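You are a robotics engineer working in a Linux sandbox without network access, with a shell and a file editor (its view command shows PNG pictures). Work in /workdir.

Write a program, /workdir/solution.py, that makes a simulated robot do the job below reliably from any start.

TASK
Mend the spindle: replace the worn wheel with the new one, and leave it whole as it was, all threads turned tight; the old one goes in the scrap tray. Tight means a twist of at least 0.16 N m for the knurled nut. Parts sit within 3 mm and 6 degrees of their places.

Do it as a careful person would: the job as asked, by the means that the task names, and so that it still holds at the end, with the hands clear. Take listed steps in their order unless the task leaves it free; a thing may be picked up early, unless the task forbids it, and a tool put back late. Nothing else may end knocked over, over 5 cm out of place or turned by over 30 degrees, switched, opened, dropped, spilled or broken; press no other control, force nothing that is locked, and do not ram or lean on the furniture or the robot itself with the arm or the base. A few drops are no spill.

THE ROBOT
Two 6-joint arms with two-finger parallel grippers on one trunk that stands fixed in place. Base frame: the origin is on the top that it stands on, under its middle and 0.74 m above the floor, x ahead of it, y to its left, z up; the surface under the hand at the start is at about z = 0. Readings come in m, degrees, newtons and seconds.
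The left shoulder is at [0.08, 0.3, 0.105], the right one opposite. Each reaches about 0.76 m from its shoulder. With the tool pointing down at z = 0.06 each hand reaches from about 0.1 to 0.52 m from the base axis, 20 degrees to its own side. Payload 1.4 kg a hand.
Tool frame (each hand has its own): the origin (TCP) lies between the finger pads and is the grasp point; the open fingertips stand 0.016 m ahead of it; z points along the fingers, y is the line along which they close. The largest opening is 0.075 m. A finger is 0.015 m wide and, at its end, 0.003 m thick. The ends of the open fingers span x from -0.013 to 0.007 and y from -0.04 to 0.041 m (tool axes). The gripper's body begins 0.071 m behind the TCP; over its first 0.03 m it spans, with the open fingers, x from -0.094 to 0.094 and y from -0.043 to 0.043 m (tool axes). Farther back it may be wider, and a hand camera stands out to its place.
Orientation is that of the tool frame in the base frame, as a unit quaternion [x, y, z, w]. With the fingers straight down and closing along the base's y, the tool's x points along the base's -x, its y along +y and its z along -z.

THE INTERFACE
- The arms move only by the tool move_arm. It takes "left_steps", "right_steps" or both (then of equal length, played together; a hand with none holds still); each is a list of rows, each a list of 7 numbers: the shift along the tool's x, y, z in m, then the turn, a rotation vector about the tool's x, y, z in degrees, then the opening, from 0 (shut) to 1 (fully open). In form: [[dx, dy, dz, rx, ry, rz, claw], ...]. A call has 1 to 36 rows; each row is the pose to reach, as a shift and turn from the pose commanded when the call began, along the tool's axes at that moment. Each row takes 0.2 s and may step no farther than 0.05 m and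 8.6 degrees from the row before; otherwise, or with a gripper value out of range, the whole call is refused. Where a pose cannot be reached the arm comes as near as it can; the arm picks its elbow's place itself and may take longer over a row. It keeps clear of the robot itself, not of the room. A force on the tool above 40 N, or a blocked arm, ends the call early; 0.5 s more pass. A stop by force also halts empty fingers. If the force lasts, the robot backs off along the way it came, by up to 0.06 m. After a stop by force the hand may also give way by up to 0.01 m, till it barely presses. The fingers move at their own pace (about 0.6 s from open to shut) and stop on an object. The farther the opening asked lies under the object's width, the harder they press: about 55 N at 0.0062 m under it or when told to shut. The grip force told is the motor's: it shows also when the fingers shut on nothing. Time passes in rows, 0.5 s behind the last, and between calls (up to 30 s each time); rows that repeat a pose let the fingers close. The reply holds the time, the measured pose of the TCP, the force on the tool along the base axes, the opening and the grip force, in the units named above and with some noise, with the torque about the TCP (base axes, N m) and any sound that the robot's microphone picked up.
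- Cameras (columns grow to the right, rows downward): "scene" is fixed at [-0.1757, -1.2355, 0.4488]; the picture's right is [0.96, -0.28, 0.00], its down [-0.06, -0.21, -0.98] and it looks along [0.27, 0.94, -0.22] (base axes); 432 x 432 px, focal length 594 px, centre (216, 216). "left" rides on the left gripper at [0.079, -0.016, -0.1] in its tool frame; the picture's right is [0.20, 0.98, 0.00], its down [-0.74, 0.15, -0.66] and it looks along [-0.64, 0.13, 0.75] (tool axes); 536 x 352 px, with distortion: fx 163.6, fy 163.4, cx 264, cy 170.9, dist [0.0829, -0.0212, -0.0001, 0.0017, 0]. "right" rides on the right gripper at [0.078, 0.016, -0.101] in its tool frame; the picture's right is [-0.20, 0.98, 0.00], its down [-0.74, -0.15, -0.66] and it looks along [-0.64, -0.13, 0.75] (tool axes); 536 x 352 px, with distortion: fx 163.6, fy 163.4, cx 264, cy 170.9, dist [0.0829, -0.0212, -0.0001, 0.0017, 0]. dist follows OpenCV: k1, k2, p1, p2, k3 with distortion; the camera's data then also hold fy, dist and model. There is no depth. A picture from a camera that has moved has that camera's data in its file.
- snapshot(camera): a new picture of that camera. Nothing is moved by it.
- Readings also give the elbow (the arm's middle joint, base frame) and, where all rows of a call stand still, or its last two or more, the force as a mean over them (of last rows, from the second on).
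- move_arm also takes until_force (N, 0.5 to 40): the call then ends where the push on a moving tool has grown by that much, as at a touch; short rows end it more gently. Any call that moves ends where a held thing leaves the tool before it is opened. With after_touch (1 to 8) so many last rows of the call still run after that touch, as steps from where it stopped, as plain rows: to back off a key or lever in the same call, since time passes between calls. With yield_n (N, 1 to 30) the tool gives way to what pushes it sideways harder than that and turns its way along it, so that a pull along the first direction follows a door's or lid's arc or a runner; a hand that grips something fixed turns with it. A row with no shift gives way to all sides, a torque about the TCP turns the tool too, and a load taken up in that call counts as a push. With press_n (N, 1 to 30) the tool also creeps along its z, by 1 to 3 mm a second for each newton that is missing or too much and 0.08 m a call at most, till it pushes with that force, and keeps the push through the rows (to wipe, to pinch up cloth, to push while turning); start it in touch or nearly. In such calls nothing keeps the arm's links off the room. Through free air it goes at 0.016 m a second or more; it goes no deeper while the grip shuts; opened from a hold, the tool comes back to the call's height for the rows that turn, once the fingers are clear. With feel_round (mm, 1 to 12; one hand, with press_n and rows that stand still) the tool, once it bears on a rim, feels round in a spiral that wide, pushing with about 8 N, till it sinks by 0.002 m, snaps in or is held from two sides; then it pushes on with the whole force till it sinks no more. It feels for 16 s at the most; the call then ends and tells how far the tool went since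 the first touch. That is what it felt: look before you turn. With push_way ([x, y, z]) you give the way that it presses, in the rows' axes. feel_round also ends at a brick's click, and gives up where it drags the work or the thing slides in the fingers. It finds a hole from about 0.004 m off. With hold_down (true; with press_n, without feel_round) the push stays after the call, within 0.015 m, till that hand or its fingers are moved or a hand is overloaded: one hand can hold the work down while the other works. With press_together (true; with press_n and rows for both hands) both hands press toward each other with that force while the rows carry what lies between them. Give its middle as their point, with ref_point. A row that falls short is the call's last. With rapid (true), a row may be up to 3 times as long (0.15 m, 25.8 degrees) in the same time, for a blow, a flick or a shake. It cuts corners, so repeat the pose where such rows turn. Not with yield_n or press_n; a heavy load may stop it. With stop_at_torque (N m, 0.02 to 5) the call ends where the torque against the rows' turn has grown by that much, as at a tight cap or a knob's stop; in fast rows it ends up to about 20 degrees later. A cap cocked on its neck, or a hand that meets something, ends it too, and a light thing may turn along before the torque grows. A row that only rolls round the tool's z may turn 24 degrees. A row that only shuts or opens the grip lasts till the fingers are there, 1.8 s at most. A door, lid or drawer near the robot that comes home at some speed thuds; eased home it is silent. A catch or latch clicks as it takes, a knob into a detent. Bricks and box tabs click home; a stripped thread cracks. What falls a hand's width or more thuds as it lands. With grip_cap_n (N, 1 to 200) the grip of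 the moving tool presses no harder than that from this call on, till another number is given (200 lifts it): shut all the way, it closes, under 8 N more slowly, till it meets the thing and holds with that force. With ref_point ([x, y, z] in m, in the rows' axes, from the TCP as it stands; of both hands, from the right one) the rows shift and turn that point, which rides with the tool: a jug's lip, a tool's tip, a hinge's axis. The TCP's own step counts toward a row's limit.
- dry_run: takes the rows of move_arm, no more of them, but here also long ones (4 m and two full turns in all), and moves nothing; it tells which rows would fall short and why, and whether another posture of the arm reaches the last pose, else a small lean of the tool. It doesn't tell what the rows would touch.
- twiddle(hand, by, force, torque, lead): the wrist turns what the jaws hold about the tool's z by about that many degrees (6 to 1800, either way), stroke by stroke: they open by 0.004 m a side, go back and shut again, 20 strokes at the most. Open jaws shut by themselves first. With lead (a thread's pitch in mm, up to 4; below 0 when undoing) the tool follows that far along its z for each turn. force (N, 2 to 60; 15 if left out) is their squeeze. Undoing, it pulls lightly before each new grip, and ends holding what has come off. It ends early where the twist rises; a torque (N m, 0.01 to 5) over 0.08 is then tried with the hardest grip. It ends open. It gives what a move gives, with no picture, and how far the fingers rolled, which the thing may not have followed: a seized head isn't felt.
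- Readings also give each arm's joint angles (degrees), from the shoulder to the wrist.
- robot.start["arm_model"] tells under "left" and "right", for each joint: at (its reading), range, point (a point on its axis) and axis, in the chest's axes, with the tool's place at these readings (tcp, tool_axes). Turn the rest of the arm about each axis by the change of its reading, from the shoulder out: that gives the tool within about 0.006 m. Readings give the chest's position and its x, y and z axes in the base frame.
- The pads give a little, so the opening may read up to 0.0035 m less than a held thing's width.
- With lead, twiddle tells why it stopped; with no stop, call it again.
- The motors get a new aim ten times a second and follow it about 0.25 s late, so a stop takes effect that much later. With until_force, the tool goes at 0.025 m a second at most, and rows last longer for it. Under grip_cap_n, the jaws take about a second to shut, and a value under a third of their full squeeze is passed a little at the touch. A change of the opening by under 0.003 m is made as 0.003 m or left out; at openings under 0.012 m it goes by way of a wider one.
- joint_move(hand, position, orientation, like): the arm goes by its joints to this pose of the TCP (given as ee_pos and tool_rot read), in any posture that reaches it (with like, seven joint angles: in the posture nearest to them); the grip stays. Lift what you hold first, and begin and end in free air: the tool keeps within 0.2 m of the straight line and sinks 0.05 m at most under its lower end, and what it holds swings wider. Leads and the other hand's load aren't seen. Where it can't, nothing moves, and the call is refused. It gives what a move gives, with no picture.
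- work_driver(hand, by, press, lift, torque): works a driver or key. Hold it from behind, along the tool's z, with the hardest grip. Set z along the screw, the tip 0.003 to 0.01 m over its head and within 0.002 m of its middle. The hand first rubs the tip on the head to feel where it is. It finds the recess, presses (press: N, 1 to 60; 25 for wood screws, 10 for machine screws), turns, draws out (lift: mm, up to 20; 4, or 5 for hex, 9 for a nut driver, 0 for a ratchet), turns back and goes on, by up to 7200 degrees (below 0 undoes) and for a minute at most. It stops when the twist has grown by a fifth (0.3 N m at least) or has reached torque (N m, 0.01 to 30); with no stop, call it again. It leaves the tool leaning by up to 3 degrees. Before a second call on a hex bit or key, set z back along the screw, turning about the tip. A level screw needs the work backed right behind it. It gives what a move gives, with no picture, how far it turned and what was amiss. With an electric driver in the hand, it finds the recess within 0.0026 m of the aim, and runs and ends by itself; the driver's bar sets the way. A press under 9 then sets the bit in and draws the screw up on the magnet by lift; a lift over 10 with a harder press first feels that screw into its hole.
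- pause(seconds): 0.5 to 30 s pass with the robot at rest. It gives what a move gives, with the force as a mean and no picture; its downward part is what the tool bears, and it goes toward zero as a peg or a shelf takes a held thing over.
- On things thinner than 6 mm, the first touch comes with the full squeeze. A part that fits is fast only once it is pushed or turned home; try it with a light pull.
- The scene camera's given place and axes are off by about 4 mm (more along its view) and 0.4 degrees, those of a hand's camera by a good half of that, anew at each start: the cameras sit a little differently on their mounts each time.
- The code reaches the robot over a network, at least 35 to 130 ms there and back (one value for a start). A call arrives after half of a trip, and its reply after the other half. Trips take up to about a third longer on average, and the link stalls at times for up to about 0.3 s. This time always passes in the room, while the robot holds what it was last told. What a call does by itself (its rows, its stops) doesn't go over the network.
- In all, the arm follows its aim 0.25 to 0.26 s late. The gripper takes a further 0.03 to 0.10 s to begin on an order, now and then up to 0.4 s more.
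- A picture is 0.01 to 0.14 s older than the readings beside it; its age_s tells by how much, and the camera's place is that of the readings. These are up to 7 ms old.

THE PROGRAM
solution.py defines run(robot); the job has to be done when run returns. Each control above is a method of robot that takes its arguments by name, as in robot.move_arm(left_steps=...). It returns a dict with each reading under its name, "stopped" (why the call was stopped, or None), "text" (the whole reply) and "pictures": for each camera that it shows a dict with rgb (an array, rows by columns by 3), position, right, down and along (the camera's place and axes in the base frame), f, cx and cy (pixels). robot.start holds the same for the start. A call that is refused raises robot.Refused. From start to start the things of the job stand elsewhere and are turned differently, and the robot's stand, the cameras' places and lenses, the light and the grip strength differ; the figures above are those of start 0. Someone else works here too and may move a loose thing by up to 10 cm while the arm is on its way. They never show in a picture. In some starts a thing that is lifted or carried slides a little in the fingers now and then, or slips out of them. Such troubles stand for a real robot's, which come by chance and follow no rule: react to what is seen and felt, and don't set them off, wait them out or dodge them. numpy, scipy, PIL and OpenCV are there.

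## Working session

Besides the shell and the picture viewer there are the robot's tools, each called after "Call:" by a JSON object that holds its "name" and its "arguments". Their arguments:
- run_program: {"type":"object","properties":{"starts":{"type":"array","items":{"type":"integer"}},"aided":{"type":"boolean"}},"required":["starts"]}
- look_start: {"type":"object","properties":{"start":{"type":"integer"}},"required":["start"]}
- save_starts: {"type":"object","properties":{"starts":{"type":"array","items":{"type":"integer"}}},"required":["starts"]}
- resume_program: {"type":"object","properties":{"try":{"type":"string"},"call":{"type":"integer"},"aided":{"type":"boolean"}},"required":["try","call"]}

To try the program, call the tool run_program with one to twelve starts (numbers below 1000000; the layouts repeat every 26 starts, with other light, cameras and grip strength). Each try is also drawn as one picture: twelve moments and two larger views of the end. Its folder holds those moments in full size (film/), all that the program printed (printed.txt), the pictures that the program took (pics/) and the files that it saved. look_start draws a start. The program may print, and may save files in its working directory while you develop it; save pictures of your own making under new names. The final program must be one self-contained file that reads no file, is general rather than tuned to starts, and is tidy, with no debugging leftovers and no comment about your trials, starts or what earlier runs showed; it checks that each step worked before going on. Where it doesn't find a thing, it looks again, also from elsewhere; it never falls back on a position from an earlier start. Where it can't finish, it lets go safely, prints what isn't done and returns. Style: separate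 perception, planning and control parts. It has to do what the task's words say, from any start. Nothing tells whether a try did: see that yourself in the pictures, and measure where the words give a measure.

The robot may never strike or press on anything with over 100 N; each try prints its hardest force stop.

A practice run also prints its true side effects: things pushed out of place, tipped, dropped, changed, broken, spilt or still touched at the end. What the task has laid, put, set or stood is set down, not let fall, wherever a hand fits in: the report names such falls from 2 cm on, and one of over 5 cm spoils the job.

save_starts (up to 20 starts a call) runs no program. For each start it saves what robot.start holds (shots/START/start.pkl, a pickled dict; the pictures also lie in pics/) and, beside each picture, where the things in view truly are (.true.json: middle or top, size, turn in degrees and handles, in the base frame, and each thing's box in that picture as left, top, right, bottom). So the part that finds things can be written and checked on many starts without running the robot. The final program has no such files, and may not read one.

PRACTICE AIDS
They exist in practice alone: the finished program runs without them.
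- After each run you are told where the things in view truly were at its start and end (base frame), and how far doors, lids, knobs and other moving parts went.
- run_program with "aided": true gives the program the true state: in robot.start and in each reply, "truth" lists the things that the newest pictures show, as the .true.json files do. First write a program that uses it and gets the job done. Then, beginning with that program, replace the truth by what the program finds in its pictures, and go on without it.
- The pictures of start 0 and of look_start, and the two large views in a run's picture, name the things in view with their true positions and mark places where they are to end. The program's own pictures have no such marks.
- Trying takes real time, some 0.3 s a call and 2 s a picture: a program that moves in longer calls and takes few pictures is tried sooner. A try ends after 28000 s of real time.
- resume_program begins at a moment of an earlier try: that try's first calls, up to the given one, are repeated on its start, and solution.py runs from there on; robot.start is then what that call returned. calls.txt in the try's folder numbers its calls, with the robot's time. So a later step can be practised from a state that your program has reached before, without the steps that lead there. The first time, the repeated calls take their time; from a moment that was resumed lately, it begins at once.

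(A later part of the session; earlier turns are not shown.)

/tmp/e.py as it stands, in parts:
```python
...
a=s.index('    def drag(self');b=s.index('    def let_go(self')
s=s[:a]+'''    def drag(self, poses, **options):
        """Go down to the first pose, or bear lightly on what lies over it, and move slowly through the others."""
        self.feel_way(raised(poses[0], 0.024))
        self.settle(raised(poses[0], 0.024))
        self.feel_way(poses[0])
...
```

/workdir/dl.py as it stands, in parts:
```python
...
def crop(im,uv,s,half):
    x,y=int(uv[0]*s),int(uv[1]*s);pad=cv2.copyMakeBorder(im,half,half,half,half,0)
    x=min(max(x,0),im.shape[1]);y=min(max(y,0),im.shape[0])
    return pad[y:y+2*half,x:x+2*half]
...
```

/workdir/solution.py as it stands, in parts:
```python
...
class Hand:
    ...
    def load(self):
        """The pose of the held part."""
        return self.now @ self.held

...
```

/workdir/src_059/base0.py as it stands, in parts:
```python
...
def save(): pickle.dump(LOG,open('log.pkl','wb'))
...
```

View /workdir/v/sheet.png

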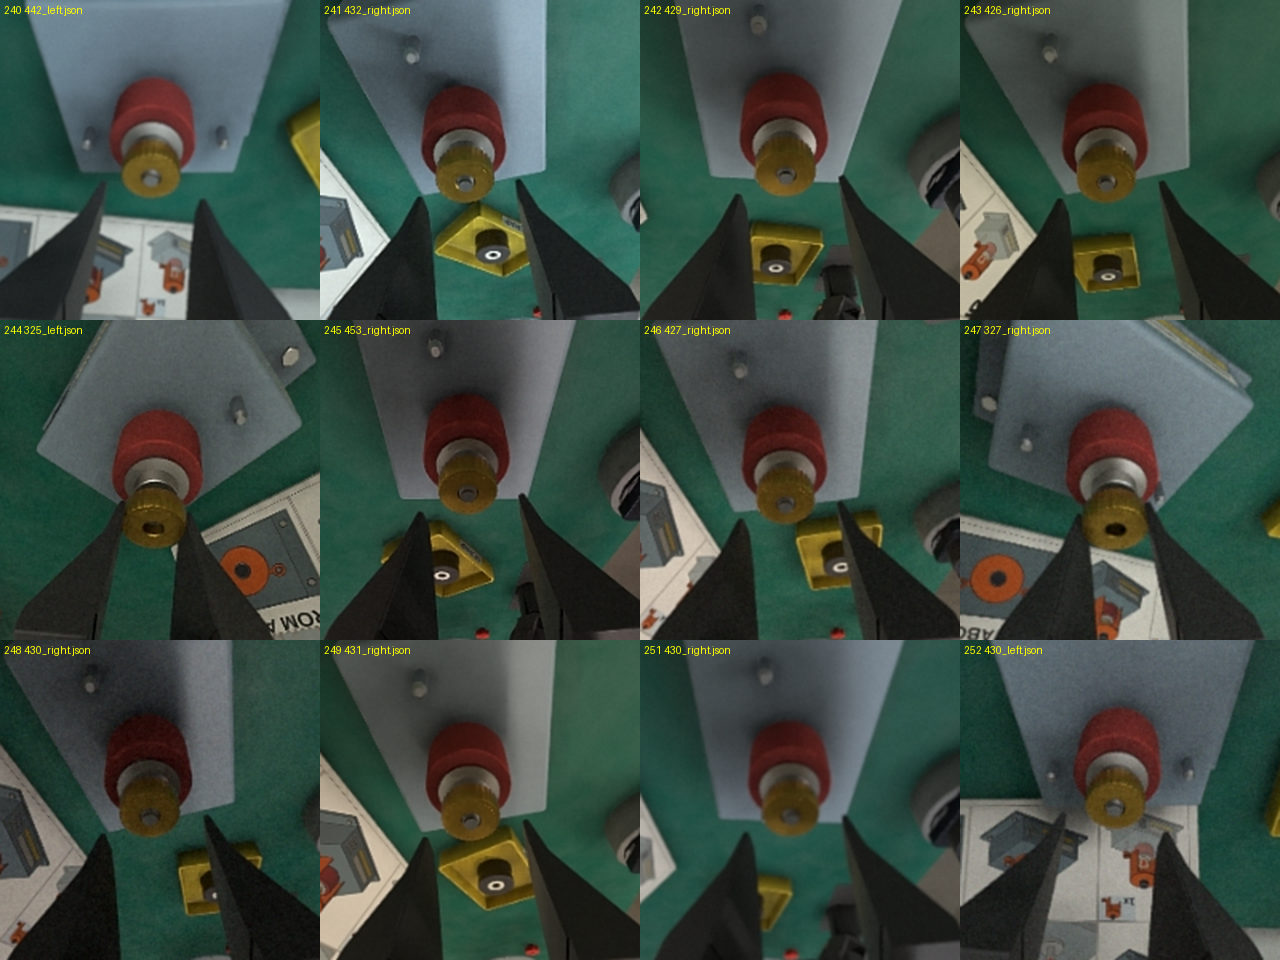

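View /workdir/v/last.png

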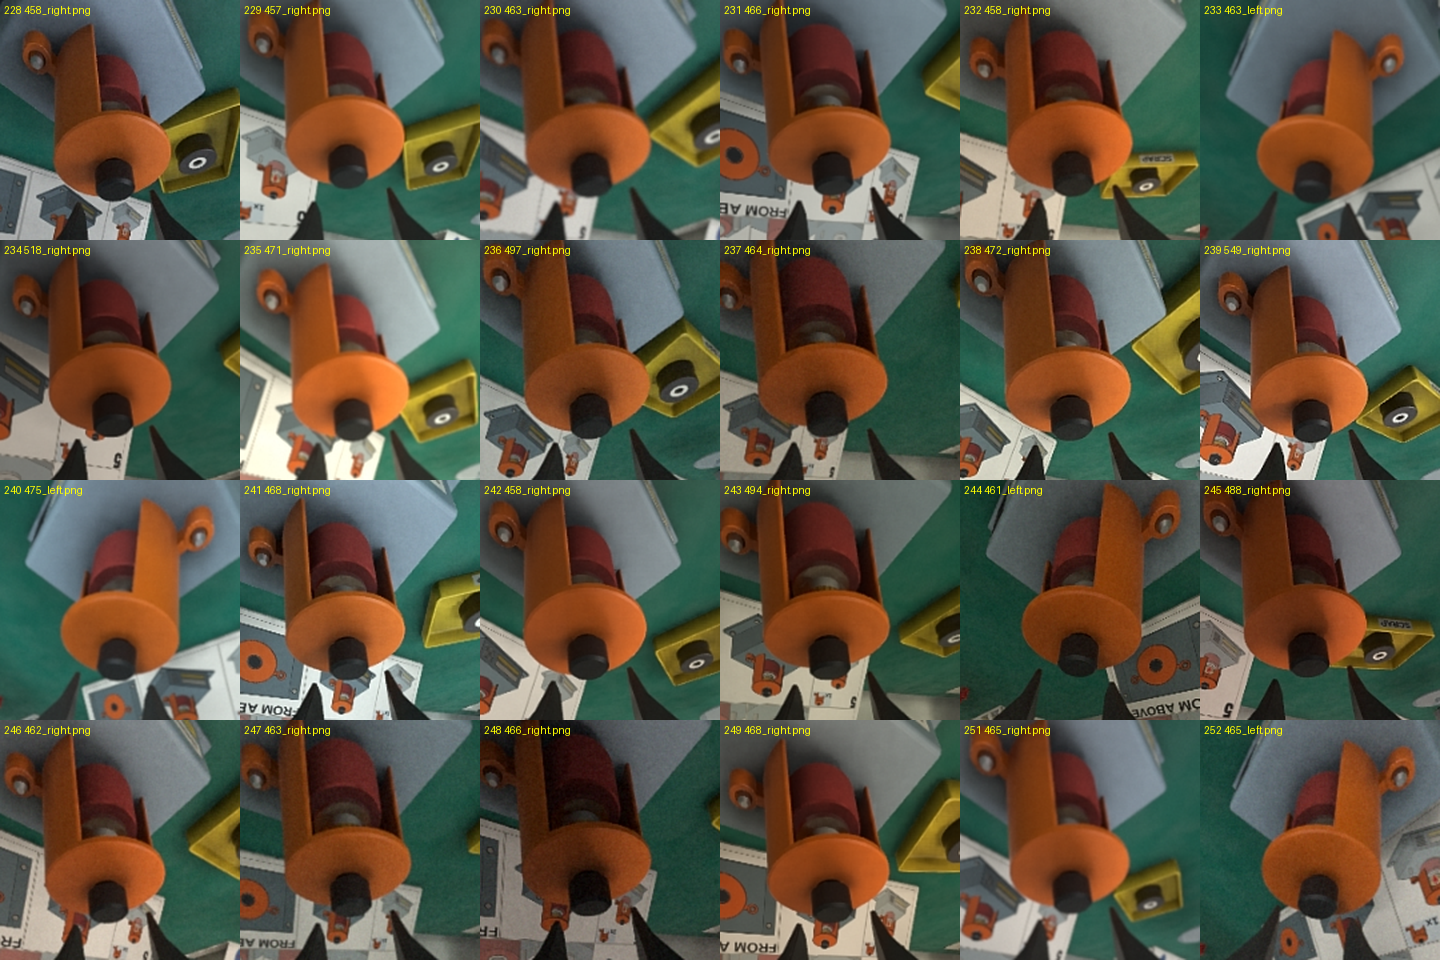

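```bash
cd /workdir && grep -n "TIGHT" solution.py; python3 - <<'E'
import glob, json, numpy as np
from PIL import Image, ImageDraw
fs=[]
for d in ('runs/063_start244','runs/063_start247'):
    p=[f for f in sorted(glob.glob(d+'/pics/*.png')) if 405<=int(f.split('/')[-1][:3])<=430]
    print(d,[f.split('/')[-1] for f in p]); fs+=p[:3]
p=[f for f in sorted(glob.glob('runs/062_start234/pics/*.png')) if int(f.split('/')[-1][:3])>=432]
for f in p:
    print(f.split('/')[-1], np.round(json.load(open(f[:-3]+'json'))['position'],3))
fs+=p
W=6
sheet=Image.new('RGB',(268*W,220*((len(fs)+W-1)//W)))
for i,f in enumerate(fs):
    im=Image.open(f).convert('RGB').crop((134,0,402,220))
    ImageDraw.Draw(im).text((4,4), f.split('/')[1][-3:]+' '+f.split('/')[-1], fill=(255,255,0))
    sheet.paste(im,(268*(i%W),220*(i//W)))
sheet.save('v/a.png')
E
```

```text
1839:    TIGHT = 0.45
2170:            if hand.twist > self.TIGHT:
runs/063_start244 ['416_left.png', '427_left.png']
runs/063_start247 ['418_right.png', '429_right.png']
432_right.png [ 0.177 -0.268  0.243]
435_right.png [ 0.123 -0.456  0.196]
438_right.png [ 0.126 -0.457  0.154]
444_right.png [ 0.128 -0.456  0.191]
450_right.png [ 0.135 -0.383  0.268]
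453_right.png [ 0.13  -0.469  0.231]
456_right.png [ 0.132 -0.469  0.163]
460_right.png [ 0.132 -0.468  0.228]
463_right.png [ 0.012 -0.51   0.123]
471_right.png [ 0.011 -0.511  0.122]
473_right.png [ 0.233 -0.517  0.197]
477_right.png [ 0.234 -0.519  0.159]
486_right.png [ 0.109 -0.424  0.266]
489_right.png [ 0.261 -0.526  0.197]
493_right.png [ 0.261 -0.526  0.158]
496_right.png [ 0.262 -0.525  0.194]
498_right.png [ 0.098 -0.244  0.308]
500_right.png [ 0.099 -0.242  0.252]
502_right.png [ 0.102 -0.24   0.249]
504_right.png [ 0.103 -0.241  0.247]
506_right.png [ 0.103 -0.241  0.247]
508_right.png [ 0.104 -0.241  0.244]
514_right.png [ 0.101 -0.241  0.219]
518_right.png [ 0.101 -0.24   0.242]
```

View /workdir/v/a.png

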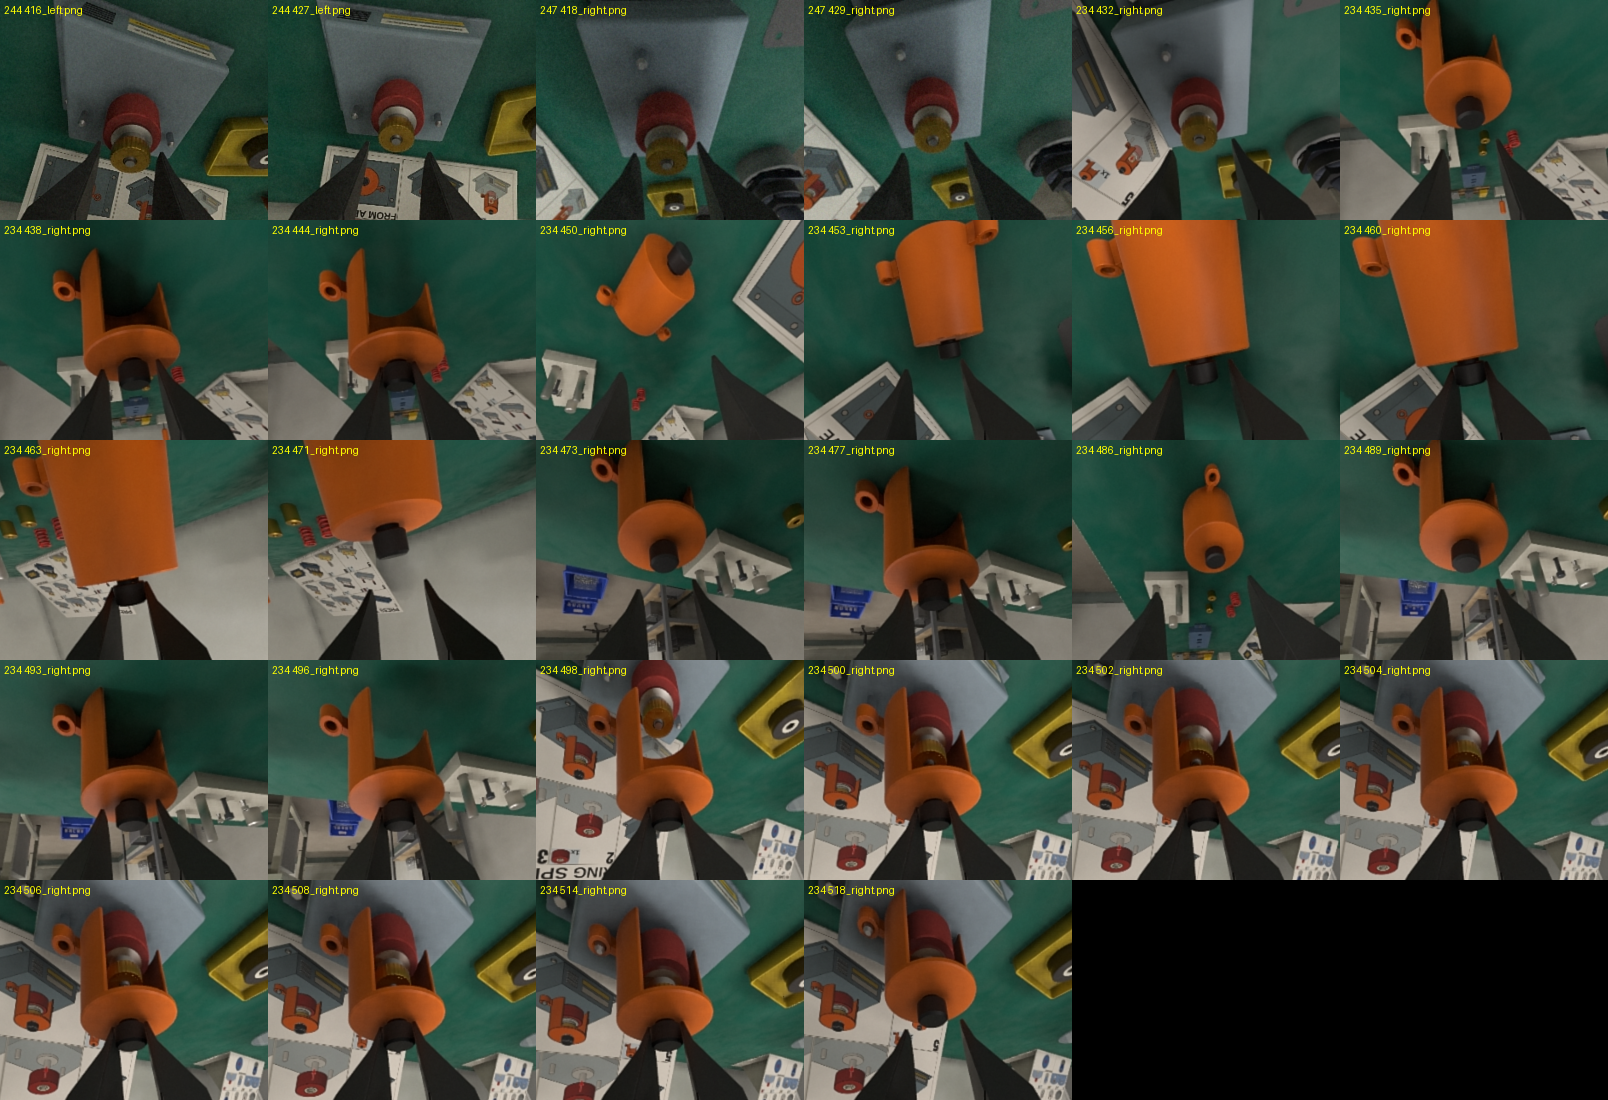

